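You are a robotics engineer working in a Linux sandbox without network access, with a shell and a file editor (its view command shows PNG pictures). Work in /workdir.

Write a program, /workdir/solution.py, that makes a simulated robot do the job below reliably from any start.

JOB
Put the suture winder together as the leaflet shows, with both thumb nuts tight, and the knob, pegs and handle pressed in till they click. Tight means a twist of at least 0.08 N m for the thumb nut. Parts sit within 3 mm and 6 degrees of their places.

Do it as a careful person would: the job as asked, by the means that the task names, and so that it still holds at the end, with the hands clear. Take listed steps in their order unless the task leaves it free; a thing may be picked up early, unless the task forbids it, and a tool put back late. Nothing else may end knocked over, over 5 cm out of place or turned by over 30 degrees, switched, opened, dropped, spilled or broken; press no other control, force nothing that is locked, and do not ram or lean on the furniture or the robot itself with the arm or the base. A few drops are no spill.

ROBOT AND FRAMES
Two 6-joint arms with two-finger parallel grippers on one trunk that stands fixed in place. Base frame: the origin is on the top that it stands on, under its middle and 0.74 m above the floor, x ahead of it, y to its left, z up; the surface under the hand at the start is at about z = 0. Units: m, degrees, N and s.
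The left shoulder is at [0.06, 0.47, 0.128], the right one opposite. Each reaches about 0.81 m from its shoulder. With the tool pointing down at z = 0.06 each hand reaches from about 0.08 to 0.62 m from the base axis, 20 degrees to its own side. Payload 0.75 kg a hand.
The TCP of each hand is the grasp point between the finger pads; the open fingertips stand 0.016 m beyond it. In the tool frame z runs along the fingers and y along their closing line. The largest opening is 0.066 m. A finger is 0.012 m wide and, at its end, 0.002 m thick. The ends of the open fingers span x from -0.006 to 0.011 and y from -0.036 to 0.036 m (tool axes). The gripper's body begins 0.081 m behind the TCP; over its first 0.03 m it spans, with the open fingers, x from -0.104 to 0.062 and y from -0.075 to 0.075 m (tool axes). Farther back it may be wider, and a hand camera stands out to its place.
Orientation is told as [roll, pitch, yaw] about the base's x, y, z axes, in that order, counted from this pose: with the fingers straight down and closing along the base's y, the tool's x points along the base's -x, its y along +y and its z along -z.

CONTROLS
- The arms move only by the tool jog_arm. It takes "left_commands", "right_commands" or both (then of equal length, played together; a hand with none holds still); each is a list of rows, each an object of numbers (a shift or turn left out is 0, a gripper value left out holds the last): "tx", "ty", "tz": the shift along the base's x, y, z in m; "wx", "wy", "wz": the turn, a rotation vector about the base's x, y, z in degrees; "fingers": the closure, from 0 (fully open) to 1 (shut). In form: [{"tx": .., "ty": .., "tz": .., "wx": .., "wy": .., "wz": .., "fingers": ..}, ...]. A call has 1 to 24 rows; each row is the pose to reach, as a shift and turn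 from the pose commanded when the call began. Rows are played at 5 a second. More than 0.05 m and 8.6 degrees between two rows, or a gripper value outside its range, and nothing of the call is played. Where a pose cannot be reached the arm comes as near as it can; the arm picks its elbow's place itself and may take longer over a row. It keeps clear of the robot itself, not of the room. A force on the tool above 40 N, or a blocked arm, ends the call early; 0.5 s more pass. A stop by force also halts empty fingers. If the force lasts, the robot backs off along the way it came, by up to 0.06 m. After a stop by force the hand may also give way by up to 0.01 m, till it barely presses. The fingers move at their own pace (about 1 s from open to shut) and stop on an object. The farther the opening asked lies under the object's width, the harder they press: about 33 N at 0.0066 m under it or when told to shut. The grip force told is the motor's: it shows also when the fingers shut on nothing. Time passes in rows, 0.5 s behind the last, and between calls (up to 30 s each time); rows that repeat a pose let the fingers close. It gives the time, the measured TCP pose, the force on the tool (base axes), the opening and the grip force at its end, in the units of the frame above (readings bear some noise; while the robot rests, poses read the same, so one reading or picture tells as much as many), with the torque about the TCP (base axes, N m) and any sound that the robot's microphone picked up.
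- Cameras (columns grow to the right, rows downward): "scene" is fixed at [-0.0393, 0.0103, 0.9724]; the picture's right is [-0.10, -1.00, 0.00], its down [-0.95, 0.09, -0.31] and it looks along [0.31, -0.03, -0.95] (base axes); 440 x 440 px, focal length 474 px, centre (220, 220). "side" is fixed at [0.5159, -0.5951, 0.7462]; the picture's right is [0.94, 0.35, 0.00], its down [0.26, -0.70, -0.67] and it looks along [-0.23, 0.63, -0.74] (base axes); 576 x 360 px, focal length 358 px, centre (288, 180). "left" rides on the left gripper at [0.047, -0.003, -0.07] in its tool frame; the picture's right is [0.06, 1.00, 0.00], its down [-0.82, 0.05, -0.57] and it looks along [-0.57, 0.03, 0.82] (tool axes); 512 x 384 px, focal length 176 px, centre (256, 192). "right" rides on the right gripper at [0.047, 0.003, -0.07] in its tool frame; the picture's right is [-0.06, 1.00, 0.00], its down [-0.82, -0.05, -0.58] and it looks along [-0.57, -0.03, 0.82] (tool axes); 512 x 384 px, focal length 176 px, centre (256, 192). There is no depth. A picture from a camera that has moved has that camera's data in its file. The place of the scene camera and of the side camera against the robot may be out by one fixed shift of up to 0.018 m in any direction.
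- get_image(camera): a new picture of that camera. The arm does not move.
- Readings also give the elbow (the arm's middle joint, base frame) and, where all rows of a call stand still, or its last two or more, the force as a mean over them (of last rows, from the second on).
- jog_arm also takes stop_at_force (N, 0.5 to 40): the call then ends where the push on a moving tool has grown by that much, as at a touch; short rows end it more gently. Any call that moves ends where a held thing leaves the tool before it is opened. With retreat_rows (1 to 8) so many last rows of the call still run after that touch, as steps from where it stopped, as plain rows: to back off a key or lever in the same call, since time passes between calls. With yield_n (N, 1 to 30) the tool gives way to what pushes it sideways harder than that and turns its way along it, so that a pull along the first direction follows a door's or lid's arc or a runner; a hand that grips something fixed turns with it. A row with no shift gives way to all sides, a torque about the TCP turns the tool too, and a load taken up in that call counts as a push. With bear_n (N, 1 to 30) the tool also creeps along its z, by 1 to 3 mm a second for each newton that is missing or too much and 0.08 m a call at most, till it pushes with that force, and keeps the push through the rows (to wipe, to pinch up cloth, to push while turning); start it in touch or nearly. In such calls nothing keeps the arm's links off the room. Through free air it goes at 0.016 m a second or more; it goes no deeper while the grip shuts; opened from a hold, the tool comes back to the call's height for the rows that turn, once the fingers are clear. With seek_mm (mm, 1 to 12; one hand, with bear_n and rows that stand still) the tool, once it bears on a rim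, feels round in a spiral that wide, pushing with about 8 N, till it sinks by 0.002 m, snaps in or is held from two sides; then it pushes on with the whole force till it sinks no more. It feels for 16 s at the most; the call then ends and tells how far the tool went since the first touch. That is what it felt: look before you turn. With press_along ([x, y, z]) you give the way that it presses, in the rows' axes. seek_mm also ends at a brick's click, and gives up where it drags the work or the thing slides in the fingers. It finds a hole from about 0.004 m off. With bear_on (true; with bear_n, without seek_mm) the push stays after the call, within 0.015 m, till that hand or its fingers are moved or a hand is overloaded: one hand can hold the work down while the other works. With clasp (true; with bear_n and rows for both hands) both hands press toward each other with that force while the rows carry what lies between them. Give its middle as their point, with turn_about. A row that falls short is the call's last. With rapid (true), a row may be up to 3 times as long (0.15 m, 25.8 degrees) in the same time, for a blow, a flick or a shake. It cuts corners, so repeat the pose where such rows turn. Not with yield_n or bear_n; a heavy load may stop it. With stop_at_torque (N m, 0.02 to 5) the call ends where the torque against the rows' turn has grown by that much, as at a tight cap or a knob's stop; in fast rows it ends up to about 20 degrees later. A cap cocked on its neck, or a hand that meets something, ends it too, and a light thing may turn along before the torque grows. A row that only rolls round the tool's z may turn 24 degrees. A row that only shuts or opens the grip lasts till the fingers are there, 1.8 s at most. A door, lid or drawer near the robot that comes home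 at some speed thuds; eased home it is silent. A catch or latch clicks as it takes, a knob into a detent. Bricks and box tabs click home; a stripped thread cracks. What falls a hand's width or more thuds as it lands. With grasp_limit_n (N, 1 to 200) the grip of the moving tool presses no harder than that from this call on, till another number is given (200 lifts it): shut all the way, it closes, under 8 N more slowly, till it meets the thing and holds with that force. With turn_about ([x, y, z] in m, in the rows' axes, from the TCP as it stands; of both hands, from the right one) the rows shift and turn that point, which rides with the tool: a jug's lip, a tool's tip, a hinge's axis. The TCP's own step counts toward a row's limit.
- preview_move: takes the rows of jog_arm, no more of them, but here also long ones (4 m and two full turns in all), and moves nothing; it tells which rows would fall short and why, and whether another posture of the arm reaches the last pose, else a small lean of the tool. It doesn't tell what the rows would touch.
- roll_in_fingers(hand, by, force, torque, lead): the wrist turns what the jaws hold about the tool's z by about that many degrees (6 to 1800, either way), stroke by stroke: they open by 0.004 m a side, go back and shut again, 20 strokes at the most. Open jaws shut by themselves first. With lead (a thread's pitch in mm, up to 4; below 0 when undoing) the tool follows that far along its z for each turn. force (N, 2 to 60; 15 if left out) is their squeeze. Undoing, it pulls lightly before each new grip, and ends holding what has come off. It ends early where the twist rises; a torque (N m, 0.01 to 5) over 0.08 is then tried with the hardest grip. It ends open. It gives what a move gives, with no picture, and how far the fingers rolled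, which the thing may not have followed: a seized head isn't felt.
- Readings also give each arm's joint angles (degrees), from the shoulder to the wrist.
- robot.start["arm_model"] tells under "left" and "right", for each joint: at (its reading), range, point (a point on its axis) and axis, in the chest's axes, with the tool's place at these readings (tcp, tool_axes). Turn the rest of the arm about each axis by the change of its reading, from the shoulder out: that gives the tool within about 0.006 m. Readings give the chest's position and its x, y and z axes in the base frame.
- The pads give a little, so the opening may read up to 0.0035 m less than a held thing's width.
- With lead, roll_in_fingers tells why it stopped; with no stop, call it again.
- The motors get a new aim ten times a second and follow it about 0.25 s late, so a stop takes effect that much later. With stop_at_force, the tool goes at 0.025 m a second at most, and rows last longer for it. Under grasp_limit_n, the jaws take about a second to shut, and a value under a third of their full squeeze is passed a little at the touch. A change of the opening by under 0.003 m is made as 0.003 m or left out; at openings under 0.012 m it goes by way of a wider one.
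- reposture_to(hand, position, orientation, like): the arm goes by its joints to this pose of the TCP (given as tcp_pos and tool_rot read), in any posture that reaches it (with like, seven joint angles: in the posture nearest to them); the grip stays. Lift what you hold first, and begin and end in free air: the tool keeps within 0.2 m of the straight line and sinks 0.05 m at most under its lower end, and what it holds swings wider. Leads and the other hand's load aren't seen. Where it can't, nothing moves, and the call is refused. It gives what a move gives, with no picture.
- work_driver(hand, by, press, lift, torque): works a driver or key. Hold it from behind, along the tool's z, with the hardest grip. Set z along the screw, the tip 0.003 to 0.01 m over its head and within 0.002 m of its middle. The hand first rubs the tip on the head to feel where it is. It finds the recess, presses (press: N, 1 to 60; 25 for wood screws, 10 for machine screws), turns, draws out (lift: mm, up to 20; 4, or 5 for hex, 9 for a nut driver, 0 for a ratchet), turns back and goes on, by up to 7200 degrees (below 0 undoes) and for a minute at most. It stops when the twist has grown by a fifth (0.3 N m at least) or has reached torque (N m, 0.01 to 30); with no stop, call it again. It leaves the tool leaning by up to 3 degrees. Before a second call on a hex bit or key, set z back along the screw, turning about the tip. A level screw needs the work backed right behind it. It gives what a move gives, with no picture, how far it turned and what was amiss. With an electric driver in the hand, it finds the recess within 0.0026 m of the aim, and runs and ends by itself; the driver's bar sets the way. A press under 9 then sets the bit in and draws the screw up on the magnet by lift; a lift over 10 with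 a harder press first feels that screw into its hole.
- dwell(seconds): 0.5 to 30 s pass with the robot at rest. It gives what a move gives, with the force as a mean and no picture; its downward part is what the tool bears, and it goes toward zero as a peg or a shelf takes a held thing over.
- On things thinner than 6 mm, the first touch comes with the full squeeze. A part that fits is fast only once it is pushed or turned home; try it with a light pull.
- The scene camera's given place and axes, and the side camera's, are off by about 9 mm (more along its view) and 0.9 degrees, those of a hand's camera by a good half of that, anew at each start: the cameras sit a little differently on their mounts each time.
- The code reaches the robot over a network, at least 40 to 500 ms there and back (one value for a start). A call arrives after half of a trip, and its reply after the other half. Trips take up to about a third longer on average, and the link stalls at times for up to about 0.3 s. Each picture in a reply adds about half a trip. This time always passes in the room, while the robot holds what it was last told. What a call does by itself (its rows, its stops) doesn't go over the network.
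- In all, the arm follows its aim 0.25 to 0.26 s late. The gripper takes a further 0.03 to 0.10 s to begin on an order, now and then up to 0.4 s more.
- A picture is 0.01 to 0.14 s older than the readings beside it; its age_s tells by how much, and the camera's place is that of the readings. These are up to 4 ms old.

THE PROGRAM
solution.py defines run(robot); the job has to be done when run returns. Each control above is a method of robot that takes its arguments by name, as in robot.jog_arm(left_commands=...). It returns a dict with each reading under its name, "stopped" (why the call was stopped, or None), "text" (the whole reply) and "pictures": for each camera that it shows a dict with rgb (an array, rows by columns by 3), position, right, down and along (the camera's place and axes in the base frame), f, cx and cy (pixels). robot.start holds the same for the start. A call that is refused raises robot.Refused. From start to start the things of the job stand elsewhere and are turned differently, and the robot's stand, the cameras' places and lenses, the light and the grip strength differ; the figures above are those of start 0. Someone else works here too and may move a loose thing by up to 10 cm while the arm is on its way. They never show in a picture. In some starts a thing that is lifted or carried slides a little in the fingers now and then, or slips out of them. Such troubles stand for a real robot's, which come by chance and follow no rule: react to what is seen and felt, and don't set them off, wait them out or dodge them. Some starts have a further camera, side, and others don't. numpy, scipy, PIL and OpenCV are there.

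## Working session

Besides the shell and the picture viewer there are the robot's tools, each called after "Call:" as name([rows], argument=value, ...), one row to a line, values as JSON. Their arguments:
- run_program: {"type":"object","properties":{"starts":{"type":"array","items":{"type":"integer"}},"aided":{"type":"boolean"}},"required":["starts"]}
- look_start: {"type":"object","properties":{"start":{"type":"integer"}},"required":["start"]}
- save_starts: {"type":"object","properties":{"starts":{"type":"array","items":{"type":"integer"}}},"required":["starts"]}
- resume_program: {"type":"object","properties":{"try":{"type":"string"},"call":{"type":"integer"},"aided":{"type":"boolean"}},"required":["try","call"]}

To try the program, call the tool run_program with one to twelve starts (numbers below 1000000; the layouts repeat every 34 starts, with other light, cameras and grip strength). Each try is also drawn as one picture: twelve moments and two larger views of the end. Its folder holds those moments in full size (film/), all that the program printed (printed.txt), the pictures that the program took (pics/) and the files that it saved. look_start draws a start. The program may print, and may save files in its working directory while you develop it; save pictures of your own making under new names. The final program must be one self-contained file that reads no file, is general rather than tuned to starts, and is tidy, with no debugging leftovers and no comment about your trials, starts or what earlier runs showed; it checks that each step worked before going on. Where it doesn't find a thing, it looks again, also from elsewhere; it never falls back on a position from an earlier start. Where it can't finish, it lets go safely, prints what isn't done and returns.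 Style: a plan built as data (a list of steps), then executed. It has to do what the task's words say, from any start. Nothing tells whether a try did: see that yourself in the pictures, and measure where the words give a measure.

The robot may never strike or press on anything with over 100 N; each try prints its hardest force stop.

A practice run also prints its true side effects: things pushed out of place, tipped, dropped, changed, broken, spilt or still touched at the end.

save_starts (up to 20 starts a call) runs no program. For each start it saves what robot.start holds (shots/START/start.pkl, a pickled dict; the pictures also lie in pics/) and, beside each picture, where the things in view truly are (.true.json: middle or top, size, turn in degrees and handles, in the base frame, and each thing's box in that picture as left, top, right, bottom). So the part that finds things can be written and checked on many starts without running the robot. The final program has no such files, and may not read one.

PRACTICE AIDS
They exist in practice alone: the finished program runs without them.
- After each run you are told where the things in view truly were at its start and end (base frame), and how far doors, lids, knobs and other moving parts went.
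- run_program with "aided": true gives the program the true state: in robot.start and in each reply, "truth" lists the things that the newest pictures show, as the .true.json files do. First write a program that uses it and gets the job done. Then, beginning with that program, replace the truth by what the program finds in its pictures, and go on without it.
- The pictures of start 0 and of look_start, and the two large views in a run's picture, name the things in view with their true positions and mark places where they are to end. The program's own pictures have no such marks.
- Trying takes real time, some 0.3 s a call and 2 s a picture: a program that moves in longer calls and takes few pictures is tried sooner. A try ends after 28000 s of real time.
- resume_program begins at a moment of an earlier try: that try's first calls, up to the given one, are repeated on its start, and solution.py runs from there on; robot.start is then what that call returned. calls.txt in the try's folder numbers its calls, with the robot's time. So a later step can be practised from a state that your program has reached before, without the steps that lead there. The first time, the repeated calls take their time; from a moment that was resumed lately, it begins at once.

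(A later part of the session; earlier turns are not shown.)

```bash
cd /workdir; cat src/h2_find.py src/h3_eyes.py
```

```text
# ---------------------------------------------------------------- finding things

def spins(step, full=360):
    return pose(rotation=rz(np.radians(np.arange(0, full, step))))


@dataclass
class Look:
    """A thing's most telling patch: its paint, radius and middle (mm); and the tilts at which the thing can rest,
    the usual one first, each with the span of turns on the table that look different; and the turn after which
    it looks nearly the same."""
    paint: str
    size: float
    anchor: tuple
    tilts: dict
    twin: float = 360


LOOKS = {
    "base": Look("blue", 100, (0, 0, 14), {0: 360}, 180),
    "leaflet": Look("blue", 30, (80, -71, 44), {0: 360}),
    "rest": Look("wood", 85, (0, 0, 10), {0: 360}, 90),
    "block": Look("wood", 35, (0, 0, 14), {0: 180}),
    "reel": Look("black", 30, (0, 0, 10.5), {90: 180, 0: 1}),
    "axle": Look("black", 11, (0, 0, 61), {80.8: 360, 180: 1}),
    "knob": Look("red", 11, (0, 0, 9), {90: 360, 0: 1, 180: 1}, 180),
    "roller": Look("white", 12, (0, 0, 10), {0: 1, 90: 180}),
    "winding wheel": Look("white", 41, (0, 0, 10), {0: 1}),
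    "crank wheel": Look("red", 36, (0, 0, 10), {0: 1}),
    "nut": Look("brass", 11, (0, 0, 6), {0: 1, 90: 180}),
    "peg": Look("steel", 10, (0, 0, 31), {90: 180}),
    "handle": Look("black", 11, (0, 0, 28), {90: 360}, 180),
}


@functools.cache
def resting(kind, tilt=None):
    """The pose in which a thing rests at a tilt, with its patch over the origin."""
    tilt = next(iter(LOOKS[kind].tilts)) if tilt is None else tilt
    rotation = ry(tilt * DEG)
    lowest = (SHAPES[kind].skin(0.002)[0] @ rotation[2]).min() if tilt else 0
    return pose(-np.r_[(rotation @ LOOKS[kind].anchor)[:2] * MM, lowest], rotation)


NESTS = {
    "reel": ("rest", [at_mm(-10.5, 40, 54.5, ry(90 * DEG))]),
    "axle": ("rest", [at_mm(9, -50, 21.8, ry(-90 * DEG))]),
    "knob": ("rest", [at_mm(40.2, -48.8, 21.5, ry(90 * DEG))]),
    "peg": ("block", [at_mm(x, 0, 7) for x in BLOCK_HOLES]),
}
KEY_HOLES = {"winding wheel": np.array([(-PEG_CIRCLE, 0, 13), (PEG_CIRCLE, 0, 13)]) * MM,
             "crank wheel": np.array([(HANDLE_CIRCLE, 0, 13)]) * MM}


def likeness(hues, paint):
    """How likely hues are for a paint, with room for odd ones."""
    return (1 + misfit(hues, paint) / 6) ** -4.5 / PAINT_SPREAD.prod(1)[paint]


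def alike(thing, frame, other):
    """Whether two poses have a thing at about the same spot with its axis the same way."""
    return frame[:3, 2] @ other[:3, 2] > 0.85 and norm(carry(frame - other, thing.shape.middle)) < 0.012


class Scan:
    """A picture set against all that is expected in it, to find what isn't."""

    def __init__(self, shot, bodies):
        self.shot, self.picture, self.eye = shot, shot.picture, shot.frame()
        self.view, self.hues = inverse(self.eye), hue(shot.picture.smooth)
        pixels = np.mgrid[1:self.picture.size[1]:3, 1:self.picture.size[0]:3][::-1].transpose(1, 2, 0)
        self.rays = self.picture.rays(pixels)
        self.depth, self.paint = np.full(pixels.shape[:2], np.inf), np.full(pixels.shape[:2], PAINT["any"])
        self.expect(bodies)

    def expect(self, bodies):
        depth, paint = (found.reshape(self.depth.shape) for found in cast(bodies, self.rays.reshape(-1, 3)))
        self.paint, self.depth = np.where(depth < self.depth, paint, self.paint), np.minimum(depth, self.depth)

    def at(self, points, margin=0.004):
        """For points in the robot's axes: whether they can be seen, their hues, and the paint expected there."""
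        seen = points @ self.view[:3, :3].T + self.view[:3, 3]
        pixels = self.picture.project(seen)
        column, row = np.moveaxis((pixels + 0.5).clip(0, self.picture.size - 1).astype(int), -1, 0)
        behind, depth = self.paint[row // 3, column // 3], self.depth[row // 3, column // 3]
        visible = (seen[..., 2] > 0.02) & self.picture.inside(pixels, 1) & (seen[..., 2] < depth + margin)
        return visible & (behind != PAINT["mask"]), self.hues[row, column], behind

    def chances(self, points, paints, margin=0.004):
        """The chances that points show the paints, what is expected behind them, or something else; 0 if hidden."""
        visible, hues, behind = self.at(points, margin)
        chances = np.array([likeness(hues, paints), likeness(hues, behind) + 0.3 * likeness(hues, PAINT["table"]),
                            0.5 * likeness(hues, PAINT["any"])])
        return chances * (visible / chances.sum(0))

    def template(self, shape, frame):
        """Points on the face that a shape shows, their paints, and points just outside its outline."""
        local = self.view @ frame
        corners = self.picture.project(carry(local, shape.skin(shape.radius / 4)[0]))
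        low, high = (corner.clip(-60, self.picture.size + 60) for corner in (corners.min(0), corners.max(0)))
        step = max(np.sqrt((high - low).prod() / 300), 0.8)
        pixels = np.stack(np.meshgrid(*(np.arange(a - 2.5 * step, b + 3 * step, step) for a, b in zip(low, high))), -1)
        rays = self.picture.rays(pixels)
        depth, paint = (a.reshape(rays.shape[:2]) for a in cast([(shape, local)], rays.reshape(-1, 3)))
        depth = np.minimum(depth, 9.0)
        near, far = (cv2.erode(depth, np.ones((size, size))) for size in (3, 5))
        inside, halo = (depth < 9) & (paint != PAINT["mask"]), (far < 9) & (near == 9)
        return (carry(self.eye, rays[inside] * depth[inside, None]), paint[inside],
                carry(self.eye, rays[halo] * far[halo, None]))

    def agreement(self, template, moves, lonely):
        """How well a template, moved in each of some ways, agrees with the picture, and how much of it is seen.

        `lonely` is how much it counts that its surroundings look as expected.
        """
        points, paints, halo = template
        if len(points) < 6 or len(halo) < 6:
            return np.zeros((2, len(moves)))
        own, usual, odd = self.chances(carry(moves, points), paints).mean(-1)
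        more, _, clutter = self.chances(carry(moves, halo), np.bincount(paints).argmax()).mean(-1)
        return np.array([own - lonely * (more + clutter), own + usual + odd])


class Finder:
    """Searches some pictures for things."""

    CELL = 0.005

    def __init__(self, world, shots, things):
        self.world, self.sought = world, list(things)
        self.scans = [Scan(shot, world.bodies(shot, things)) for shot in shots]
        self.grid = np.mgrid[tuple(slice(*span, self.CELL) for span in Obstacles.WALLS.T)].transpose(1, 2, 0)
        self.heights = np.zeros(self.grid.shape[:2])
        self.usable = np.min([norm_of(self.grid - shoulder[:2]) for shoulder in SHOULDERS.values()], 0) < 0.75
        self.usable &= norm_of(self.grid) > 0.065
        for (x, y, _), (back, radius) in itertools.product(SHOULDERS.values(), ((0, 0.12), (0.13, 0.09))):
            self.usable &= norm_of(self.grid - (x - back, y)) > radius
        for thing in world.known():
            if thing not in things and not isinstance(thing.parent, Arm):
                self.pile(thing)

    def cells(self, points):
        return tuple(((points[..., :2] - self.grid[0, 0]) / self.CELL + 0.5).astype(int)
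                     .clip(0, np.array(self.heights.shape) - 1).T)

    def pile(self, thing):
        if thing.kind == "leaflet":
            local = carry(inverse(thing.frame()), np.dstack([self.grid, 0 * self.heights]))
            self.usable &= (abs(local[..., :2]) > thing.shape.high[:2] + 0.01).any(-1)
        else:
            points = thing.points()
            np.maximum.at(self.heights, self.cells(points), points[:, 2])
            self.usable[self.cells(points)] &= thing.shape.radius > 0.04

    def seeds(self, kind, count):
        """Spots where the pictures agree on a patch of the thing's paint and size."""
        look, votes = LOOKS[kind], np.zeros((2, *self.heights.shape))
        points = np.dstack([self.grid, self.heights + carry(resting(kind), np.array(look.anchor) * MM)[2]])
        for scan in self.scans:
            chances = scan.chances(points, PAINT[look.paint], 0.01)
            votes += np.array([chances[0], chances.sum(0)]) / norm_of(points - scan.eye[:3, 3]).clip(0.15)
        votes, size = self.usable * votes[0] / (votes[1] + 1), 0.5 * look.size * MM / self.CELL
        merit = cv2.GaussianBlur(votes, (0, 0), size) - cv2.GaussianBlur(votes, (0, 0), 2.2 * size)
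        for _ in range(count):
            best = np.unravel_index(merit.argmax(), merit.shape)
            if merit[best] < 0.015:
                return
            merit[norm_of(self.grid - self.grid[best]) < 2 * look.size * MM] = 0
            yield np.r_[self.grid[best], self.heights[best]]

    def views(self, shape, frame, count):
        """The scans that show the most of a shape."""
        points = carry(frame, shape.skin(shape.radius / 2)[0])
        merits = [scan.at(points)[0].mean() ** 2 / (norm(points.mean(0) - scan.eye[:3, 3]) + 0.1)
                  for scan in self.scans]
        return [self.scans[k] for k in np.argsort(merits)[::-1][:count] if merits[k] > 0.1]

    def climb(self, kind, frame, scans, reach, swing, lonely=1.0):
        """Shifts and turns a pose on the table to where it agrees best with the scans; gives its score too."""
        templates = [scan.template(SHAPES[kind], frame) for scan in scans]
        middle = pose(carry(frame, np.array(LOOKS[kind].anchor) * MM))
        steps = np.array(list(itertools.product((0, -1, 1), (0, -1, 1), (0, -1, 1) if swing else (0,))))
        move, lonely = np.zeros(3), lonely * np.interp(SHAPES[kind].radius, (0.06, 0.12, 0.25), (1.5, 0.8, 0.2))
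        for scale in (0.6, 0.4, 0.25, 0.12):
            tries = move + scale * steps * [reach, reach, swing]
            moves = middle @ pose(tries * [1, 1, 0], rz(tries[:, 2])) @ inverse(middle)
            total, seen = sum(scan.agreement(template, moves, lonely) for scan, template in zip(scans, templates))
            scores = total / (0.7 * seen + 0.3 * len(scans))
            move, score, best = tries[scores.argmax()], scores.max(), moves[scores.argmax()]
        return score, best @ frame

    def tried(self, kind, frames, lonely=1.0):
        """Scores of poses as they are, give or take a little."""
        return [self.climb(kind, frame, scans, 0.005, 0, lonely) for frame in frames
                if (scans := self.views(SHAPES[kind], frame, 4))]

    def anywhere(self, kind):
        """Scored poses in which a thing may lie about."""
        look, shape, rough, found = LOOKS[kind], SHAPES[kind], [], []
        for spot in self.seeds(kind, 4):
            for order, (tilt, span) in enumerate(look.tilts.items()):
                for frame in pose(spot) @ spins(30, span) @ resting(kind, tilt):
                    scans, swing = self.views(shape, frame, 4), (span > 1) * 15 * DEG
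                    if scans:
                        score, frame = self.climb(kind, frame, scans[:2], 0.7 * look.size * MM, swing)
                        rough.append((score - 0.1 * bool(order), 0.1 * bool(order), frame, scans, swing))
        for _, handicap, frame, scans, swing in sorted(rough, key=lambda entry: -entry[0]):
            if len(found) < 4 and all(norm(difference(frame, other) / np.repeat([shape.radius, 0.8], 3)) > 0.7
                                      for _, other in found):
                for share in (1, 0.4):
                    score, frame = self.climb(kind, frame, scans, 0.4 * share * look.size * MM, share * swing)
                found.append((score - handicap, frame))
        return [(score, frame) for score, frame in found
                if shape.radius > 0.04 or self.usable[self.cells(carry(frame, shape.middle))]]

    def merit(self, thing, score, frame):
        """Adds to a pose's score how well its edges fit, and how well the parts that nest in the thing do."""
        scans, doubt = self.views(thing.shape, frame, 3), spread_of(2 + thing.shape.radius / MM / 20, 3)
        fits = [fit(scan.picture, thing.shape, scan.view @ frame, doubt, self.world.bodies(scan.shot, self.sought))
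                for scan in scans]
        guests = {other.kind for other in self.sought if NESTS.get(other.kind, ("",))[0] == thing.name}
        nested = [score for kind in guests for score, _ in self.tried(kind, frame @ np.array(NESTS[kind][1]), 0)]
        return score + np.mean([found.plain_share for found in fits] or 0) + 0.3 * sum(nested)

    def keyed(self, thing, frame, scans):
        """The wheel turned so that its holes lie on the dark spots."""
        frames, darkness = frame @ spins(3), 0
        for scan in scans:
            visible, hues, _ = scan.at(carry(frames, KEY_HOLES[thing.kind]))
            if visible.any():
                contrast = (np.median(hues[visible, 0]) - hues[..., 0]) * visible
                darkness = darkness + contrast.sum(1) / norm(frame[:3, 3] - scan.eye[:3, 3])
        return frames[np.argmax(sum(np.roll(darkness, k) for k in range(-2, 3)))]

    def choose(self, thing, places, trusted):
        """The best pose for a thing, at one of some likely places or else anywhere; None if none will do.

        Where it matches a trusted pose, that tells which end of it is which. A spot where the hand has more than
        once come away empty counts for less.
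        """
        look, (enough, plenty) = LOOKS[thing.kind], (0.65, 0.75) if thing.kind == "peg" else (0.8, 1.75)
        taken = [other.middle() for other in self.world.known() if other.kind == thing.kind and other not in self.sought]

        def rated(scored, bonus=0.0):
            return [(self.merit(thing, score, frame) + bonus - 0.6 * max(thing.letdowns_at(frame) - 1, 0), frame)
                    for score, frame in scored if score > -0.3
                    and all(norm((carry(frame, thing.shape.middle) - spot)[:2]) > 0.016 for spot in taken)]

        found = rated(self.tried(thing.kind, places), 0.3)
        if max([merit for merit, _ in found], default=0) < plenty:
            found += rated(self.anywhere(thing.kind))
        log("find", thing.name, len(self.scans), str([(round(float(score), 2), (carry(f, thing.shape.middle) / MM).round().astype(int).tolist()) for score, f in sorted(found, key=lambda e: -e[0])[:3]]).replace(" ", ""))
        merit, frame = max(found, key=lambda entry: entry[0], default=(0, None))
        if merit < enough:
            return None
        if look.twin < 360 and carry(frame, thing.shape.middle)[2] < thing.shape.radius + 0.002:
            pivot = pose(carry(frame, np.array(look.anchor) * MM))
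            found = rated(self.tried(thing.kind, pivot @ spins(look.twin) @ inverse(pivot) @ frame))
            log("  twins", [round(float(m), 2) for m, _ in found])
            frame = max(found, key=lambda entry: entry[0] + 0.6 * any(alike(thing, entry[1], at) for at in trusted),
                        default=(0, frame))[1]
        return frame

    def find(self, thing, places=()):
        """Looks for a thing, first where it was, at the given places and in its nests; believes it if it is there."""
        host, nests = NESTS.get(thing.kind, ("base", []))
        host = self.world.things[host]
        nests = [host.frame() @ nest for nest in nests if host.known]
        places = list(places) + nests
        frame = self.choose(thing, [thing.frame()] * thing.known + places, [thing.frame()] * thing.ends_known + places)
        if frame is None:
            return False
        self.sought.remove(thing)
        scans = self.views(thing.shape, frame, 4)
        slack = 2 + thing.shape.radius / MM / 20
        nest = next((nest for nest in nests if norm(carry(nest, thing.shape.middle) - carry(frame, thing.shape.middle)) < 0.01), None)
        if nest is not None and thing.kind == "peg":
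            frame, slack = nest, 0.7
        thing.put(None if nest is None else host, frame, spread_of((slack, slack, 0.3), (0.1, 0.1, 4)))
        self.refine(thing, scans)
        if thing.kind in KEY_HOLES:
            thing.put(None, self.keyed(thing, thing.frame(), scans), spread_of((1, 1, 0.3), (0.1, 0.1, 4)))
            self.refine(thing, scans[:2])
        self.pile(thing)
        for scan in self.scans:
            scan.expect([(thing.shape, scan.view @ thing.frame())])
        return True

    def refine(self, thing, scans):
        for scan in scans:
            self.world.measure(scan.shot, thing)

    def calibrate(self):
        """Learns the arms' errors and the cameras' mounts from how the base looks in each picture."""
        world, base = self.world, self.world.things["base"]
        scans, guesses = self.views(base.shape, base.frame(), len(self.scans)), []
        for scan in scans:
            frame = base.frame()
            for reach, swing in ((0.06, 10 * DEG), (0.02, 4 * DEG)):
                _, frame = self.climb("base", frame, [scan], reach, swing)
            guesses.append(scan.view @ frame)
        for _ in range(2):
            for arm in world.arms.values():
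                arm.forget()
            base.put(None, base.frame(), spread_of((30, 30, 0.1), (0.05, 0.05, 5)))
            for scan in self.scans:
                world.measure_fingers(scan.shot)
            seen = set()
            for k, shot in enumerate(scan.shot for scan in scans):
                found = world.outline_fit(shot, base, shot.frame() @ guesses[k])
                good = world.believe(shot, base, found, 0.6)
                guesses[k] = found.frame if good else inverse(shot.frame()) @ base.frame()
                seen |= {shot.arm} if good else set()
        return seen


# ---------------------------------------------------------------- looking about

# Points on the left half of the table (x, y) and the way the camera faces there; the right arm mirrors them.
SWEEPS = (((0.52, 0.27, 0), (0.3, 0.27, 0), (0.08, 0.25, 0), (0.15, 0.02, -90), (0.42, 0.02, -90)),
          ((0.45, 0.42, 60), (0.3, 0.1, 180), (0.0, 0.2, -150), (-0.17, 0.3, -130), (-0.15, 0.1, -120)))
BASE_VIEWS = ((-90, 0), (0, 30), (170, 15), (60, 30))
SURVEY_RANGE, BASE_RANGE, CLOSE_RANGE = 0.42, 0.25, 0.16


class Eyes:
    def __init__(self, world):
        self.world, self.things, self.arms = world, world.things, list(world.arms.values())

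    def view(self, arm, point, distance, facing=None, lean=15):
        """A list with the picture of a point from some distance; empty if the arm can't get there."""
        facing = None if facing is None else facing * SIDES[arm.hand] * DEG
        posture = self.world.viewpoint(arm, point, distance, facing, lean * DEG)
        if posture is None:
            return []
        try:
            self.world.bring(arm, posture, None if arm.held else FULL_OPENING)
        except Trouble as trouble:
            print(f"Skipping a view: {trouble}.")
            return []
        return [self.world.shoot(arm)]

    def sweep(self, spots):
        return [shot for arm in self.arms for x, y, facing in spots
                for shot in self.view(arm, np.array([x, y * SIDES[arm.hand], 0]), SURVEY_RANGE, facing, 0)]

    def close_view(self, point, distance=CLOSE_RANGE, **options):
        for arm in sorted(self.arms, key=lambda arm: norm(point - SHOULDERS[arm.hand])):
            if shots := self.view(arm, point, distance, **options):
                return shots
        return []

    def search(self, shots, names):
        """Looks for things in some pictures; gives the names of those that aren't there."""
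        finder = Finder(self.world, shots, [self.things[name] for name in names])
        return [name for name in names if not finder.find(self.things[name])]

    def look_round(self):
        """Finds the base, calibrates both arms on it, and finds everything else."""
        world, base = self.world, self.things["base"]
        for arm in self.arms:
            tool = arm.frame()
            outward = (tool[:3, 3] - SHOULDERS[arm.hand]) * [1, 1, 0]
            high = SHOULDERS[arm.hand] + min(norm(outward), 0.38) * unit(outward) + 0.21 * EZ
            arm.take_aim(backward(arm.hand, pose(high, tool[:3, :3])))
        shots, sweeps = self.sweep(SWEEPS[0]), list(SWEEPS[1:])

        def insist(names):
            while (names := self.search(shots, names)) and sweeps:
                shots.extend(self.sweep(sweeps.pop()))
            return names

        if insist(["base"]):
            raise Trouble("the base is nowhere to be seen")
        Finder(world, shots, [base]).calibrate()
        insist(["leaflet"])
        shots += [shot for arm in self.arms for facing, lean in BASE_VIEWS
                  for shot in self.view(arm, base.middle(), BASE_RANGE, facing, lean)]
        if len(Finder(world, shots, [base]).calibrate()) < len(self.arms):
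            raise Trouble("the hand cameras can't make out the base")
        for name in insist([name for name in THINGS if name != "base"]):
            print(f"The {name} hasn't been seen yet.")
        self.find_pegs()

    def find_pegs(self):
        """The pegs are thin and mirror what is round them, so their block gets a closer look."""
        block = self.things["block"]
        shots = [shot for facing in (-90, 0) * block.known
                 for shot in self.close_view(block.middle() + 0.03 * EZ, 0.19, facing=facing)]
        for shot in shots:
            self.world.track(shot, block, 0.2 * ON_TABLE)
        self.search(shots, [name for name, kind in THINGS.items() if kind == "peg"])

    def glance(self, arm):
        """Takes a picture and checks the calibration on the landmarks in it; gives those that are in place too."""
        shot = self.world.shoot(arm)
        landmarks = [self.things[name] for name in LANDMARKS if self.things[name].known]
        return shot, [thing for thing in landmarks if self.world.track(shot, thing, 0 * ON_TABLE, ON_TABLE)]

    def moved(self, shot):
        """Names of the large things that fill a good part of a picture and don't lie on its edges."""
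        names = []
        for thing in (self.things[name] for name in (*LANDMARKS, "leaflet") if self.things[name].known):
            found = self.world.outline_fit(shot, thing)
            if found.points > 80 and found.share < 0.3:
                names.append(thing.name)
        return names

    def find_holes(self, wheel):
        """Looks from two sides how a wheel on its stud is turned."""
        shots = [shot for facing in (-90, 30) for shot in self.close_view(wheel.middle(), facing=facing, lean=0)]
        if any("base" in self.moved(shot) for shot in shots):
            self.locate(self.things["base"])
        elif shots:
            finder = Finder(self.world, shots, [wheel])
            frame = nearest_turn(wheel.kind, finder.keyed(wheel, wheel.frame(), finder.scans), wheel.frame())
            log("   holes", difference(frame, wheel.frame())[5] / DEG)
            wheel.put(wheel.parent, frame, spread_of(0.3, (0.2, 0.2, 4)))
            finder.refine(wheel, finder.scans)

    def look_at(self, thing):
        """A close picture of where a thing is believed to be, from another side each time."""
        facing, thing.looks = 110 * thing.looks if thing.looks else None, thing.looks + 1
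        shots = self.close_view(thing.middle().clip(None, [1, 1, 0.07]), max(CLOSE_RANGE, 1.5 * thing.shape.radius),
                                facing=facing)
        for shot in shots:
            if names := self.moved(shot):
                self.search(shots, names)
        return shots

    def locate(self, thing, places=()):
        """Makes sure where a thing is: looks closely where it was, then round that spot, then all over."""
        def round_spot(distance, lean):
            spot = thing.middle() * [1, 1, 0]
            return [shot for facing in (-90, 90) * thing.known
                    for shot in self.close_view(spot, distance, facing=facing, lean=lean)]

        wider = [functools.partial(round_spot, 0.25, 15), functools.partial(round_spot, 0.36, 0)]
        wider += [functools.partial(self.sweep, spots) for spots in SWEEPS]
        hosts, shots = [self.things[NESTS[thing.kind][0]]] if thing.kind in NESTS else [], []
        for _ in range(4):
            if thing.known:
                aimed, close = thing.middle(), self.look_at(thing)
                shots += close
                if close and Finder(self.world, close, [thing]).find(thing, places):
                    if norm(thing.middle() - aimed) < 0.05:
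                        return
                    continue
            while wider:
                shots += wider.pop(0)()
                self.search(shots, [host.name for host in hosts])
                if Finder(self.world, shots, [thing]).find(thing, places):
                    break
            else:
                break
        thing.letdowns.clear()
        raise Trouble(f"the {thing.name} is nowhere to be seen")
```

```bash
cd /workdir; cat tools/ed.py; cat src/a_geom.py src/a2_paint.py src/b_shape.py
```

```text
def sub(p,*pairs):
    p='/workdir/src/'+p if not p.startswith('/') else p
    s=open(p).read()
    for a,b in pairs:
        if isinstance(a,tuple): i=s.index(a[0]);j=s.index(a[1],i) if a[1] else len(s);s=s[:i]+b+s[j:]
        else:
            assert a in s,(p,a);s=s.replace(a,b)
    open(p,'w').write(s)
"""Assembles the suture winder with two soft arms, guided by the hand cameras."""
import functools
import itertools
from dataclasses import dataclass

import cv2
import numpy as np
from scipy.sparse.csgraph import dijkstra
from scipy.spatial import ConvexHull, cKDTree
from scipy.spatial.distance import cdist
from scipy.spatial.transform import Rotation

MM = 1e-3
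DEG = np.pi / 180
EX, EY, EZ = np.eye(3)


# ---------------------------------------------------------------- rigid motions

def turn(vector):
    """Rotation matrix of a rotation vector (radians)."""
    return cv2.Rodrigues(np.asarray(vector, float).reshape(3, 1))[0]


def turn_vector(rotation):
    return Rotation.from_matrix(rotation).as_rotvec()


def about(axis, angle):
    """Rotation matrices about a coordinate axis (0, 1 or 2), for one angle or an array of them."""
    out = np.zeros(np.shape(angle) + (3, 3))
    i, j = (axis + 1) % 3, (axis + 2) % 3
    out[..., axis, axis] = 1
    out[..., i, i] = out[..., j, j] = np.cos(angle)
    out[..., j, i] = np.sin(angle)
    out[..., i, j] = -np.sin(angle)
    return out


def rx(angle):
    return about(0, angle)


def ry(angle):
    return about(1, angle)


def rz(angle):
    return about(2, angle)


def pose(position=(0, 0, 0), rotation=np.eye(3)):
    out = np.zeros(np.broadcast_shapes(np.shape(position)[:-1], np.shape(rotation)[:-2]) + (4, 4))
    out[..., :3, :3], out[..., :3, 3], out[..., 3, 3] = rotation, position, 1
    return out


def at_mm(x, y, z, rotation=np.eye(3)):
    return pose(np.array([x, y, z]) * MM, rotation)


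def inverse(frame):
    return pose(-frame[:3, :3].T @ frame[:3, 3], frame[:3, :3].T)


def carry(frame, points):
    if frame.ndim > 2:
        return points @ frame[..., :3, :3].swapaxes(-1, -2) + frame[..., None, :3, 3]
    return np.asarray(points) @ frame[:3, :3].T + frame[:3, 3]


def nudged(frame, six):
    """The frame shifted by six[:3] and turned about its own origin by six[3:]."""
    return pose(frame[:3, 3] + six[:3], turn(six[3:]) @ frame[:3, :3])


def difference(frame, reference):
    """The shift and turn that nudge reference into frame."""
    return np.r_[frame[:3, 3] - reference[:3, 3], turn_vector(frame[:3, :3] @ reference[:3, :3].T)]


def shifted(frame, shift):
    return pose(frame[..., :3, 3] + shift, frame[..., :3, :3])


def norm(vector):
    return float(np.linalg.norm(vector))


def norm_of(vectors):
    return np.linalg.norm(vectors, axis=-1)


def unit(vector):
    return np.asarray(vector, float) / max(norm(vector), 1e-12)


def wrap(angle):
    return (angle + np.pi) % (2 * np.pi) - np.pi


def heading(vector):
    return float(np.arctan2(vector[1], vector[0]))


def angle_between(a, b):
    return float(np.arctan2(norm(np.cross(a, b)), np.dot(a, b)))


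def align(a, b):
    """The least rotation that takes direction a to direction b."""
    axis = np.cross(a, b)
    if norm(axis) < 1e-9:
        axis = np.cross(a, EX if abs(a[0]) < 0.9 * norm(a) else EY)
    return turn(unit(axis) * angle_between(a, b))




def crossing(vector):
    """The matrix that takes the cross product with a vector."""
    return np.cross(np.eye(3), vector)


def both(rotation):
    """Turns the shift and the turn of a nudge alike."""
    return np.kron(np.eye(2), rotation)


def spread_of(shift, tilt):
    """Covariance of a nudge from its spreads in mm and degrees, each one number or one for each axis."""
    return np.diag(np.r_[np.broadcast_to(shift, 3) * MM, np.broadcast_to(tilt, 3) * DEG] ** 2)


# ---------------------------------------------------------------- paints

# Mean and spread of (log brightness, log red/green, log blue/green), with the table's colour as the reference.
TABLE_COLOUR = np.array([140.0, 172.0, 155.0])
PAINTS = {
    "any": ((4.9, -0.05, 0.0), (0.5, 0.5, 0.5)),
    "mask": ((3.7, -0.04, -0.03), (0.4, 0.1, 0.1)),
    "finger": ((3.7, -0.06, -0.04), (0.33, 0.08, 0.08)),
    "table": ((4.9, -0.19, -0.1), (0.33, 0.05, 0.05)),
    "blue": ((4.35, -0.15, 0.3), (0.3, 0.07, 0.09)),
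    "navy": ((3.95, -0.22, 0.35), (0.35, 0.09, 0.1)),
    "white": ((5.1, 0.0, -0.01), (0.3, 0.045, 0.05)),
    "gloss": ((5.0, -0.06, -0.03), (0.35, 0.1, 0.1)),
    "paper": ((5.0, 0.0, -0.02), (0.35, 0.05, 0.06)),
    "red": ((4.25, 0.88, -0.12), (0.35, 0.2, 0.11)),
    "brass": ((4.25, 0.18, -0.9), (0.33, 0.12, 0.24)),
    "glare": ((5.4, 0.04, -0.35), (0.2, 0.07, 0.25)),
    "yellow": ((4.25, 0.0, -1.15), (0.42, 0.07, 0.28)),
    "wood": ((4.65, 0.22, -0.33), (0.33, 0.06, 0.08)),
    "black": ((3.85, -0.02, -0.04), (0.38, 0.1, 0.13)),
    "steel": ((4.7, -0.03, -0.07), (0.42, 0.13, 0.16)),
    "print": ((4.75, -0.02, -0.05), (0.3, 0.07, 0.07)),
    "white hole": ((4.1, 0.02, -0.03), (0.4, 0.06, 0.07)),
    "red hole": ((3.1, 0.95, -0.05), (0.35, 0.22, 0.12)),
    "brass hole": ((3.4, 0.08, -0.92), (0.27, 0.13, 0.2)),
    "wood hole": ((3.6, 0.28, -0.42), (0.42, 0.09, 0.12)),
    "navy hole": ((3.3, -0.2, 0.2), (0.4, 0.12, 0.18)),
}
PAINT = {name: number for number, name in enumerate(PAINTS)}
PAINT_MEAN, PAINT_SPREAD = np.array(list(PAINTS.values())).swapaxes(0, 1)
# ---------------------------------------------------------------- solids and their outlines

LINE, CIRCLE, FLANK = range(3)


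def hull(paint, points):
    """Convex solid through points (mm)."""
    return [("hull", paint, np.array(points, float) * MM)]


def box(paint, xs, ys, zs, rounding=0.0):
    corners = []
    for signs in itertools.product((0, 1), repeat=3):
        corner = np.array([span[s] for span, s in zip((xs, ys, zs), signs)], float)
        inward = rounding * (1 - 2 * np.array(signs))
        ways = np.vstack([np.eye(3), (1 - np.eye(3)) / np.sqrt(2)])
        corners += list(corner + inward * (1 - ways)) if rounding else [corner]
    return hull(paint, corners)


def lathe(paint, profile, at=(0, 0, 0), axis=EZ):
    """Stack of cones through a profile of (radius, height) in mm."""
    at, axis = np.array(at, float), np.array(axis, float)
    return [("cone", paint, ((at + h0 * axis) * MM, axis, (h1 - h0) * MM, r0 * MM, r1 * MM))
            for (r0, h0), (r1, h1) in zip(profile, profile[1:]) if h1 > h0]


def disc(paint, radius, at, axis=EZ):
    """A round patch on a face, such as the mouth of a hole."""
    return lathe(paint, [(radius, 0), (radius, 0.03)], at, axis)


class Shape:
    """A union of convex solids that can be hit by rays and can list the edges a camera may see."""

    def __init__(self, solids):
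        self.solids = solids
        planes, starts, hull_paints, cones, cone_paints, edges, extent = [], [], [], [], [], [], []
        for kind, paint, data in solids:
            paint = PAINT[paint]
            if kind == "hull":
                mesh = ConvexHull(data)
                starts.append(len(planes))
                planes += list(np.unique(mesh.equations.round(7), axis=0))
                hull_paints.append(paint)
                extent += list(data)
                edges += [(LINE, paint, 0, 0, *data[a], *data[b], *EX, *EY) for a, b in self.creases(mesh)]
                continue
            foot, axis, length, r0, r1 = data
            head = foot + axis * length
            across = unit(np.cross(axis, EY if abs(axis[1]) < 0.9 else EX))
            frame = (*across, *np.cross(axis, across))
            cones.append((*foot, *axis, length, r0, (r1 - r0) / length))
            cone_paints.append(paint)
            extent += [end + s * r * np.sqrt(1 - axis.clip(-1, 1) ** 2) for end, r in ((foot, r0), (head, r1))
                       for s in (-1, 1)]
            edges.append((CIRCLE, paint, r1, r1, *head, *head, *frame))
            if length > 0.2 * MM:
                edges.append((CIRCLE, paint, r0, r0, *foot, *foot, *frame))
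                edges += [(FLANK + side, paint, r0, r1, *foot, *head, *frame) for side in (0, 1)]
        self.planes, self.starts = np.array(planes, np.float32), starts
        self.cones = np.array(cones)
        self.paints = np.array(hull_paints + cone_paints)
        edges = np.array(edges)
        self.edges = edges[np.sort(np.unique(edges.round(7), axis=0, return_index=True)[1])]
        self.low, self.high = np.min(extent, 0), np.max(extent, 0)
        self.middle, self.radius = (self.low + self.high) / 2, norm(self.high - self.low) / 2

    @staticmethod
    def creases(mesh):
        found = set()
        for face, corners in enumerate(mesh.simplices):
            for k, other in enumerate(mesh.neighbors[face]):
                if mesh.equations[face, :3] @ mesh.equations[other, :3] < 0.998:
                    found.add(tuple(sorted(np.delete(corners, k))))
        return sorted(found)

    @functools.cache
    def skin(self, spacing):
        """Points on the solids' faces, about `spacing` apart, and the paint of each."""
        points, paints = [], []
        for kind, paint, data in self.solids:
            if kind == "hull":
                found = []
                for a, b, c in data[ConvexHull(data).simplices]:
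                    count = int(max(norm(a - b), norm(b - c), norm(c - a)) / spacing) + 2
                    u, v = np.mgrid[:count, :count].reshape(2, -1, 1) / (count - 1)
                    found.append((a + u * (b - a) + v * (c - a))[(u + v)[:, 0] < 1.001])
            else:
                foot, axis, length, r0, r1 = data
                corners, found = np.array([(0, 0), (r0, 0), (r1, length), (0, length)]), []
                for a, b in zip(corners, corners[1:]):
                    for radius, height in np.linspace(a, b, int(norm(b - a) / spacing) + 2):
                        angles = np.linspace(0, 2 * np.pi, int(2 * np.pi * radius / spacing) + 2)
                        ring = rz(angles) @ [radius, 0, height]
                        found.append(foot + ring @ align(EZ, axis).T)
            points.append(np.vstack(found))
            paints += [PAINT[paint]] * len(points[-1])
        points = np.vstack(points)
        distinct = np.unique((points / (0.75 * spacing)).round(), axis=0, return_index=True)[1]
        return points[distinct], np.array(paints)[distinct]

    def hit(self, origin, rays):
        """Depth and paint where each ray from origin first meets the shape (depth inf for a miss)."""
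        depths = []
        with np.errstate(all="ignore"):
            if self.starts:
                slope = rays.astype(np.float32) @ self.planes[:, :3].T
                cross = -(self.planes[:, :3] @ origin.astype(np.float32) + self.planes[:, 3]) / slope
                enter = np.maximum.reduceat(np.where(slope < 0, cross, 0), self.starts, axis=1)
                leave = np.minimum.reduceat(np.where(slope >= 0, cross, np.inf), self.starts, axis=1)
                depths.append(np.where((enter < leave) & (enter > 0), enter, np.inf))
            if len(self.cones):
                start, axis = origin - self.cones[:, :3], self.cones[:, 3:6]
                length, r0, taper = self.cones[:, 6:].T
                height, climb = (start * axis).sum(1), rays @ axis.T
                radius, growth = r0 + taper * height, taper * climb
                a = (rays ** 2).sum(1)[:, None] - climb ** 2 - growth ** 2
                b = rays @ start.T - height * climb - radius * growth
                c = (start ** 2).sum(1) - height ** 2 - radius ** 2
                root = np.sqrt(b * b - a * c)
                first, second = (-b - root) / a, (-b + root) / a
                low, high = -height / climb, (length - height) / climb
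                enter = np.maximum(np.minimum(low, high), np.where((a > 0) | (growth > 0), first, -np.inf))
                leave = np.minimum(np.maximum(low, high), np.where((a > 0) | (growth < 0), second, np.inf))
                depths.append(np.where((enter < leave) & (enter > 0), enter, np.inf))
        depths = np.hstack(depths)
        nearest = depths.argmin(1)
        return depths[np.arange(len(rays)), nearest], self.paints[nearest]

    def sample(self, eye, step):
        """Edge number, angle and run of points about `step` radians apart as seen from eye."""
        kind, r0, r1 = self.edges[:, 0], self.edges[:, 2], self.edges[:, 3]
        foot, head, across, beside = np.split(self.edges[:, 4:], 4, axis=1)
        run, to_eye = head - foot, eye - foot
        length = np.linalg.norm(run, axis=1) + 1e-12
        along = (to_eye * run).sum(1) / length
        distance = np.linalg.norm(to_eye - run * (along / length).clip(0, 1)[:, None], axis=1)
        u, v = (to_eye * across).sum(1), (to_eye * beside).sum(1)
        grazing = (r0 + (r1 - r0) / length * along) / (np.hypot(u, v) + 1e-12)
        flank = np.arctan2(v, u) + np.where(kind == FLANK, 1, -1) * np.arccos(grazing.clip(-1, 1))
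        count = np.where(kind == CIRCLE, np.maximum(12, 2 * np.pi * r0 / (step * distance)),
                         np.minimum(length / (step * distance) + 0.5, 70)).astype(int)
        count[(kind >= FLANK) & (abs(grazing) >= 1)] = 0
        edge = np.repeat(np.arange(len(count)), count)
        share = (np.arange(len(edge)) - np.repeat(np.cumsum(count) - count, count) + 0.5) / count[edge]
        return edge, np.where(kind[edge] == CIRCLE, 2 * np.pi * share, flank[edge]), share

    def points(self, edge, angle, share):
        """Places and tangents of sampled edge points."""
        rows = self.edges[edge]
        r0, r1 = rows[:, 2:3], rows[:, 3:4]
        foot, head, across, beside = np.split(rows[:, 4:], 4, axis=1)
        cos, sin, share = np.cos(angle)[:, None], np.sin(angle)[:, None], share[:, None]
        radial = cos * across + sin * beside
        tangent = np.where(rows[:, :1] == CIRCLE, cos * beside - sin * across, head - foot + (r1 - r0) * radial)
        return foot + share * (head - foot) + (r0 + share * (r1 - r0)) * radial, tangent


class Balls:
    """Balls (x, y, z, radius) that hide whatever is behind them."""

    middle, radius = np.zeros(3), np.inf

    def __init__(self, balls):
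        self.balls = balls

    def hit(self, origin, rays):
        middles, squares = self.balls[:, :3] - origin, (rays ** 2).sum(1)[:, None]
        along = rays @ middles.T
        inside = along ** 2 - squares * ((middles ** 2).sum(1) - self.balls[:, 3] ** 2)
        depth = np.where((inside > 0) & (along > 0), along / squares, np.inf).min(1)
        return depth, np.full(len(rays), PAINT["mask"])
```

```bash
cd /workdir; cat src/c_vision.py src/d_parts.py
```

```text
# ---------------------------------------------------------------- pictures and edges in them

EDGE_NOISE = 0.3


def hue(rgb):
    """Log brightness and two log colour ratios: the ratios hardly change in a shadow."""
    logs = np.log(np.maximum(rgb, 0) + 10.0)
    return np.stack([logs.mean(-1), logs[..., 0] - logs[..., 1], logs[..., 2] - logs[..., 1]], -1)


def misfit(hues, paint):
    """Squared distance, in spreads, of hues from what a paint looks like."""
    return np.square((hues - PAINT_MEAN[paint]) / PAINT_SPREAD[paint]).sum(-1)


def gleaming_misfit(hues, paint):
    """The misfit, allowing for brass that mirrors the light."""
    return np.minimum(misfit(hues, paint), np.where(paint == PAINT["brass"], misfit(hues, PAINT["glare"]) + 2, np.inf))


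DISTINCT = misfit(PAINT_MEAN[:, None], np.arange(len(PAINTS))) > 1
DISTINCT = DISTINCT | DISTINCT.T
DISTINCT[PAINT["mask"]] = DISTINCT[:, PAINT["mask"]] = False


class Picture:
    def __init__(self, data):
        self.rgb = np.asarray(data["rgb"], np.float32)
        self.f, self.centre = float(data["f"]), np.array([data["cx"], data["cy"]]) - 0.5
        self.size = np.array(self.rgb.shape[1::-1])
        axes = np.array([data["right"], data["down"], data["along"]]).T
        self.told = pose(data["position"], Rotation.from_matrix(axes).as_matrix())
        self.smooth = cv2.GaussianBlur(self.rgb, (0, 0), 0.6)

    def balance(self, gains):
        self.smooth = self.smooth * np.float32(gains)

    def project(self, points):
        return points[..., :2] / np.maximum(points[..., 2:], 1e-3) * self.f + self.centre

    def rays(self, pixels):
        flat = (np.asarray(pixels, float) - self.centre) / self.f
        return np.concatenate([flat, np.ones_like(flat[..., :1])], -1)

    def inside(self, pixels, margin):
        return ((pixels > margin) & (pixels < self.size - 1 - margin)).all(-1)

    def colours(self, pixels):
        pixels = pixels.astype(np.float32)
        return cv2.remap(self.smooth, pixels[..., 0], pixels[..., 1], cv2.INTER_CUBIC,
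                         borderMode=cv2.BORDER_REPLICATE)


def cast(bodies, rays):
    """Depth and paint seen along rays; bodies are (shape, pose in the camera's frame)."""
    depth, paint = np.full(len(rays), np.inf), np.full(len(rays), PAINT["any"])
    lengths = np.linalg.norm(rays, axis=1)
    for shape, frame in bodies:
        middle = carry(frame, shape.middle)
        near = np.flatnonzero((np.linalg.norm(np.cross(rays, middle), axis=1) < shape.radius * lengths))
        if len(near):
            found, colour = shape.hit(inverse(frame)[:3, 3], rays[near] @ frame[:3, :3])
            first = found < depth[near]
            depth[near[first]], paint[near[first]] = found[first], colour[first]
    return depth, paint


class Outline:
    """Points on a body's visible edges between two paints, with the picture's edges found near each."""

    CLEAR = 1.8

    def __init__(self, picture, shape, frame, bodies, reach, spacing=3.0):
        self.picture = picture
        self.key = shape.sample(inverse(frame)[:3, 3], spacing / picture.f)
        self.points, tangents = shape.points(*self.key)
        seen = carry(frame, self.points)
        self.pixels = picture.project(seen)
        tangents = tangents / np.linalg.norm(tangents, axis=1, keepdims=True)
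        run = picture.project(seen + 1e-4 * tangents @ frame[:3, :3].T) - self.pixels
        self.normals = run[:, ::-1] * [1, -1] / (np.linalg.norm(run, axis=1, keepdims=True) + 1e-12)
        self.sides = np.zeros((len(seen), 2), int)
        self.keep((seen[:, 2] > 0.015) & picture.inside(self.pixels, 4))
        for offset in (0.15, self.CLEAR):
            probes = self.pixels[:, None] + np.array([-offset, offset])[:, None] * self.normals[:, None]
            depth, paint = (a.reshape(-1, 2) for a in cast(bodies, picture.rays(probes).reshape(-1, 3)))
            if offset < 1:
                own = shape.edges[self.key[0], 1:2] == paint
                gap = depth - carry(frame, self.points)[:, 2:]
                self.sides = paint
                self.keep(DISTINCT[tuple(paint.T)] & (own & (abs(gap) < 3 * MM)).any(1) & (gap > -3 * MM).all(1))
            else:
                self.keep((paint == self.sides).all(1))
        self.found = self.search(reach) if len(self.points) else np.zeros((0, 3))

    def keep(self, chosen):
        self.key = tuple(part[chosen] for part in self.key)
        self.points, self.pixels = self.points[chosen], self.pixels[chosen]
        self.normals, self.sides = self.normals[chosen], self.sides[chosen]

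    def search(self, reach):
        """Offsets along each normal of up to three edges with the right colours on both sides."""
        steps = np.arange(-np.ceil(reach) - 3, np.ceil(reach) + 3.1, 0.5)
        line = self.pixels[:, None] + steps[:, None] * self.normals[:, None]
        beside = 0.8 * self.normals[:, None, ::-1] * [1, -1]
        profile = sum(self.picture.colours(line + k * beside) for k in (-1, 0, 1)) / 3
        before, after = profile[:, :-8], profile[:, 8:]
        jump = np.linalg.norm(after - before, axis=2)
        slope = np.linalg.norm(profile[:, 5:-3] - profile[:, 3:-5], axis=2)
        first, second = self.sides[:, :1], self.sides[:, 1:]
        a, b = hue(before), hue(after)
        misfits = np.array([gleaming_misfit(a, first), gleaming_misfit(b, second)])
        swapped = gleaming_misfit(a, second) + gleaming_misfit(b, first) - misfits.sum(0)
        good = (misfits.max(0) < 22) & (swapped > 2) & (jump > 0.1 * np.linalg.norm(before + after + 60, axis=2) / 2)
        left, middle, right = slope[:, :-2], slope[:, 1:-1], slope[:, 2:]
        score = np.where((middle > left) & (middle >= right) & good[:, 1:-1] & (middle > 0.2 * jump[:, 1:-1]),
                         middle * np.minimum(swapped[:, 1:-1], 30), 0)
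        place = steps[5:-5] + 0.25 * (left - right) / np.minimum(left - 2 * middle + right, -1e-6)
        best = np.argsort(-score, axis=1)[:, :3]
        score, place = np.take_along_axis(score, best, 1), np.take_along_axis(place, best, 1)
        return np.where(score > 0.3 * score[:, :1] + 1e-9, place, 1e3)

    def offsets(self, frame):
        """How far along its normal each point lies, with the body at frame, from where it was sampled."""
        return ((self.picture.project(carry(frame, self.points)) - self.pixels) * self.normals).sum(1)

    def errors(self, offsets):
        gaps = offsets[:, None] - self.found
        return np.take_along_axis(gaps, abs(gaps).argmin(1)[:, None], 1)[:, 0]



    def slopes(self, frame):
        """Change of each offset with a nudge of the frame."""
        seen = carry(frame, self.points)
        push = np.c_[self.normals, -(self.normals * seen[:, :2]).sum(1) / seen[:, 2]] * self.picture.f / seen[:, 2:]
        return np.c_[push, np.cross(seen - frame[:3, 3], push)]

    def weights(self):
        """Points on one edge share their error, so a long edge counts for less than its points."""
        return self.sharpness() / (1 + np.bincount(self.key[0])[self.key[0]] / 6) / EDGE_NOISE ** 2

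    def sharpness(self):
        """Steel and glossy sides mirror what is around them, so their edges say little."""
        return np.where(np.isin(self.sides, (PAINT["steel"], PAINT["gloss"])).any(1), 0.08, 1)


@dataclass
class Fit:
    frame: np.ndarray
    information: np.ndarray
    pull: np.ndarray
    points: int
    share: float
    plain_share: float


def fit(picture, shape, expected, covariance, others):
    """The pose near the expected one (camera axes) at which the shape's outline lies on the picture's edges."""
    values, vectors = np.linalg.eigh(covariance)
    spread = vectors * np.sqrt(values.clip(1e-14))
    guesses = np.random.default_rng(0).normal(size=(200, 6)) * np.linspace(0, 1.6, 200)[:, None]
    depth = max(norm(carry(expected, shape.middle)) - 0.5 * shape.radius, 0.06)
    blur = (norm(spread[:3]) + norm(spread[3:]) * (shape.radius + norm(shape.middle))) * picture.f / depth
    reach, step, frame = float(np.clip(1.5 * blur, 3, 30)), np.zeros(6), expected
    for attempt in range(6):
        outline = Outline(picture, shape, frame, others + [(shape, frame)], reach)
        if len(outline.points) < 8:
            return Fit(expected, np.zeros((6, 6)), np.zeros(6), 0, 0, 0)
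        slopes, weights = outline.slopes(frame) @ spread, outline.weights()

        def errors_at(steps):
            gaps = ((steps - step) @ slopes.T)[..., None] - outline.found
            return np.take_along_axis(gaps, abs(gaps).argmin(-1)[..., None], -1)[..., 0]

        def costs_at(steps, scale):
            return (weights * (1 - 1 / (1 + (errors_at(steps) / scale) ** 2))).sum(1) * 0.5 + (steps ** 2).sum(1)

        steps = guesses[np.argsort(costs_at(guesses, reach / 4))[:10]] if attempt == 0 else step[None]
        for scale in np.geomspace(max(reach / 3, 1), 0.6, 7):
            errors = errors_at(steps)
            trust = weights / (1 + (errors / scale) ** 2) ** 2
            normal = slopes.T @ (trust[..., None] * slopes) + np.eye(6)
            steps = steps - np.linalg.solve(normal, ((trust * errors) @ slopes + steps)[..., None])[..., 0]
        best = costs_at(steps, 0.7).argmin()
        errors, trust, moved = errors_at(steps)[best], trust[best], abs(slopes @ (steps[best] - step)).max()
        step = steps[best]
        frame = nudged(expected, spread @ step)
        if reach <= 3 and moved < 1.5:
            break
        reach = float(np.clip(moved / 2, 3, max(3, reach * 0.7)))
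    slopes = outline.slopes(frame)
    information = slopes.T @ (trust[:, None] * slopes)
    pull = information @ spread @ step - slopes.T @ (trust * errors)
    close = abs(errors) < 0.8
    return Fit(frame, information, pull, len(errors), np.average(close, weights=outline.sharpness()), close.mean())


# ---------------------------------------------------------------- what the things look like (mm)

PLATE_TOP = 14.2
STUDS = ((30.3, -35.1), (92.85, 11.75))
POST = (-88.0, -58.3)
CHEEKS = (-88.0, 25.0, 67.0)
CHEEK_FACE = 18.6
BLOCK_HOLES = (-45.0, 0.0, 45.0)
PEG_CIRCLE, HANDLE_CIRCLE = 29.0, 26.0


def base_solids():
    x, y, z = CHEEKS
    solids = box("blue", (-145, 145), (-82.5, 82.5), (0, PLATE_TOP), 3)
    solids += box("white", (-35.1, 55.5), (49.9, 66.2), (PLATE_TOP, PLATE_TOP + 0.2))
    for stud in STUDS:
        solids += lathe("brass", [(9, PLATE_TOP), (9, 18)], (*stud, 0))
        solids += lathe("steel", [(3.95, 18), (3.95, 45.6), (3, 45.6), (3, 56.7), (2, 57.7)], (*stud, 0))
    solids += lathe("navy", [(7, PLATE_TOP), (7, 52)], (*POST, 0)) + disc("white", 7, (*POST, 52))
    solids += lathe("steel", [(2.9, 52), (2.9, 77), (1.9, 78)], (*POST, 0))
    for side in (-1, 1):
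        faces = (x + side * 12.45, x + side * CHEEK_FACE)
        solids += hull("navy", [(face, y + end * half, height) for face in faces for end in (-1, 1)
                                for half, height in ((20, PLATE_TOP), (20, 70), (11, 80))])
        solids += disc("navy hole", 4.4, (faces[0], y, z), -side * EX)
        solids += disc("navy hole", 4.4, (faces[1], y, z), side * EX)
        solids += box("black", (x - 12.45, x + 12.45), sorted((y + side * 25.5, y + side * 32.8)), (PLATE_TOP, 23.2))
    return solids


def rest_solids():
    solids = box("wood", (-85, 85), (-85, 85), (0, 9.8), 1.5) + box("wood", (-3, 1), (-62.5, -37.5), (9.8, 18))
    for side in (-1, 1):
        solids += box("wood", sorted((side * 12.8, side * 20.2)), (0, 80), (9.8, 33.8))
        for xs, y, top in (((-61, -43), -50, 17.2), ((40, 57), -49.5, 15)):
            solids += box("wood", xs, sorted((y + side * 10.8, y + side * 14.9)), (9.8, top))
    return solids


def block_solids():
    corners = [(sx * x, sy * y, z) for x, y in ((67.5, 17), (66.6, 19.1), (64.5, 20))
               for sx in (-1, 1) for sy in (-1, 1) for z in (0, 18)]
    return hull("wood", corners) + [solid for x in BLOCK_HOLES for solid in disc("wood hole", 4.3, (x, 0, 18))]


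def leaflet_solids():
    """A tent card with three dark pictures; the rest of its print is masked."""
    def patch(paint, corners, proud):
        return hull(paint, [(x, 0.578 * z - 97 - proud + y, z) for x, z in corners for y in (0, 1)])

    def oblong(xs, zs):
        return list(itertools.product(xs, zs))

    return (patch("paper", oblong((-210, 210), (2, 265)), 0)
            + hull("mask", [(x, y, z) for x in (-205, 205) for y, z in ((-85, 0), (96, 0), (58, 258))])
            + patch("mask", oblong((-202, 202), (80, 261)), 0.3) + patch("mask", oblong((-135, -60), (28, 80)), 0.9)
            + patch("blue", [(-195, 187), (-180, 206), (-103, 193), (-112, 171)], 0.6)
            + patch("blue", [(-163, 37), (-138, 60), (-37, 43), (-54, 19)], 0.6)
            + patch("blue", oblong((41, 162), (15, 73)), 0.6) + patch("mask", oblong((95, 158), (17, 64)), 0.9))


def reel_solids():
    solids = lathe("yellow", [(38.6, 3), (38.6, 18)])
    for side in (-1, 1):
        middle, axis = np.array([0, 0, 10.5]), side * EZ
        solids += lathe("black", [(43.6, 7.5), (44.4, 8.3), (44.4, 9.65), (43.6, 10.45)], middle, axis)
        solids += disc("print", 38.4, middle + 10.45 * axis, axis) + disc("mask", 13, middle + 10.48 * axis, axis)
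    return solids


def bored(paint, radius, height):
    return disc(paint, radius, (0, 0, height)) + disc(paint, radius, (0, 0, 0), -EZ)


def wheel_solids(paint, rim, holes, hole_radius):
    """A disc with the given profile of its rim, a hub, and holes."""
    solids = lathe(paint, rim + [(12.8, 13), (12.8, 27), (12, 28)]) + bored(paint + " hole", 4.1, 28)
    return solids + [solid for x in holes for solid in disc(paint + " hole", hole_radius, (x, 0, 13))]


# A part's z is its axis: it goes into its place with the end at z = 0 first.
SHAPES = {name: Shape(solids) for name, solids in {
    "table": box("table", (-800, 1000), (-900, 900), (-10, 0)),
    "base": base_solids(),
    "rest": rest_solids(),
    "block": block_solids(),
    "leaflet": leaflet_solids(),
    "reel": reel_solids(),
    "axle": (lathe("steel", [(1.5, 0), (3.9, 3), (3.9, 53)])
             + lathe("black", [(11.3, 53), (12, 53.7), (12, 68.3), (11.3, 69)])),
    "knob": lathe("red", [(11.3, 0), (12, 0.7), (12, 15.7), (9.7, 18)]) + disc("red hole", 4.2, (0, 0, 0), -EZ),
    "roller": (lathe("gloss", [(11.5, 0), (12, 0.5), (12, 6.5), (10, 10), (12, 13.5), (12, 19.3)])
               + lathe("white", [(12, 19.3), (12, 19.5), (11.5, 20)]) + bored("white hole", 3.25, 20)),
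    "winding wheel": wheel_solids("white", [(40, 0), (41, 1), (41, 12), (40, 13)], (-PEG_CIRCLE, PEG_CIRCLE), 3.75),
    "crank wheel": (wheel_solids("red", [(35, 0), (35.9, 1), (35.9, 2.5), (35, 2.5), (35, 10.5), (35.9, 10.5),
                                         (35.9, 12), (35, 13)], (HANDLE_CIRCLE,), 3.25)
                    + lathe("black", [(35.6, 2.5), (35.6, 10.5)])),
    "nut": lathe("brass", [(10.2, 0), (11, 0.8), (11, 11.2), (10.2, 12)]) + bored("any", 3.1, 12),
    "peg": lathe("steel", [(2.9, 0), (3.5, 0.6), (3.5, 61.4), (2.9, 62)]),
    "handle": (lathe("steel", [(2.4, 0), (3, 0.6), (3, 11.5)])
               + lathe("black", [(5.8, 11.5), (7.6, 16), (7.6, 42.3), (5.9, 44)])),
}.items()}


# ---------------------------------------------------------------- the gripper (tool axes)

FULL_OPENING = 0.066
FINGERTIP = np.array([3.0, 0, 16.0]) * MM


def finger_solids(side, opening=0.0):
    """One finger: its sharp end, and a mask for the rest."""
    tip = [(x, y, 16) for x in (-1.9, 8) for y in (0.16, 1.95)]
    waist = [(x, y, -25.9) for x in (-16.9, 16.4) for y in (4.25, 20.3)]
    root = [(x, y, -24) for x in (-17.5, 17) for y in (3, 21)]
    root += [(x, y, z) for x, z in ((-32, -60), (28.5, -42), (30.5, -72)) for y in (6, 26)]
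    return [solid for paint, points in (("finger", tip + waist), ("mask", root))
            for solid in hull(paint, np.add(points, (0, opening / 2 / MM, 0)) * (1, side, 1))]


@functools.lru_cache(64)
def fingers_at(opening):
    return Shape(finger_solids(1, opening) + finger_solids(-1, opening))
```

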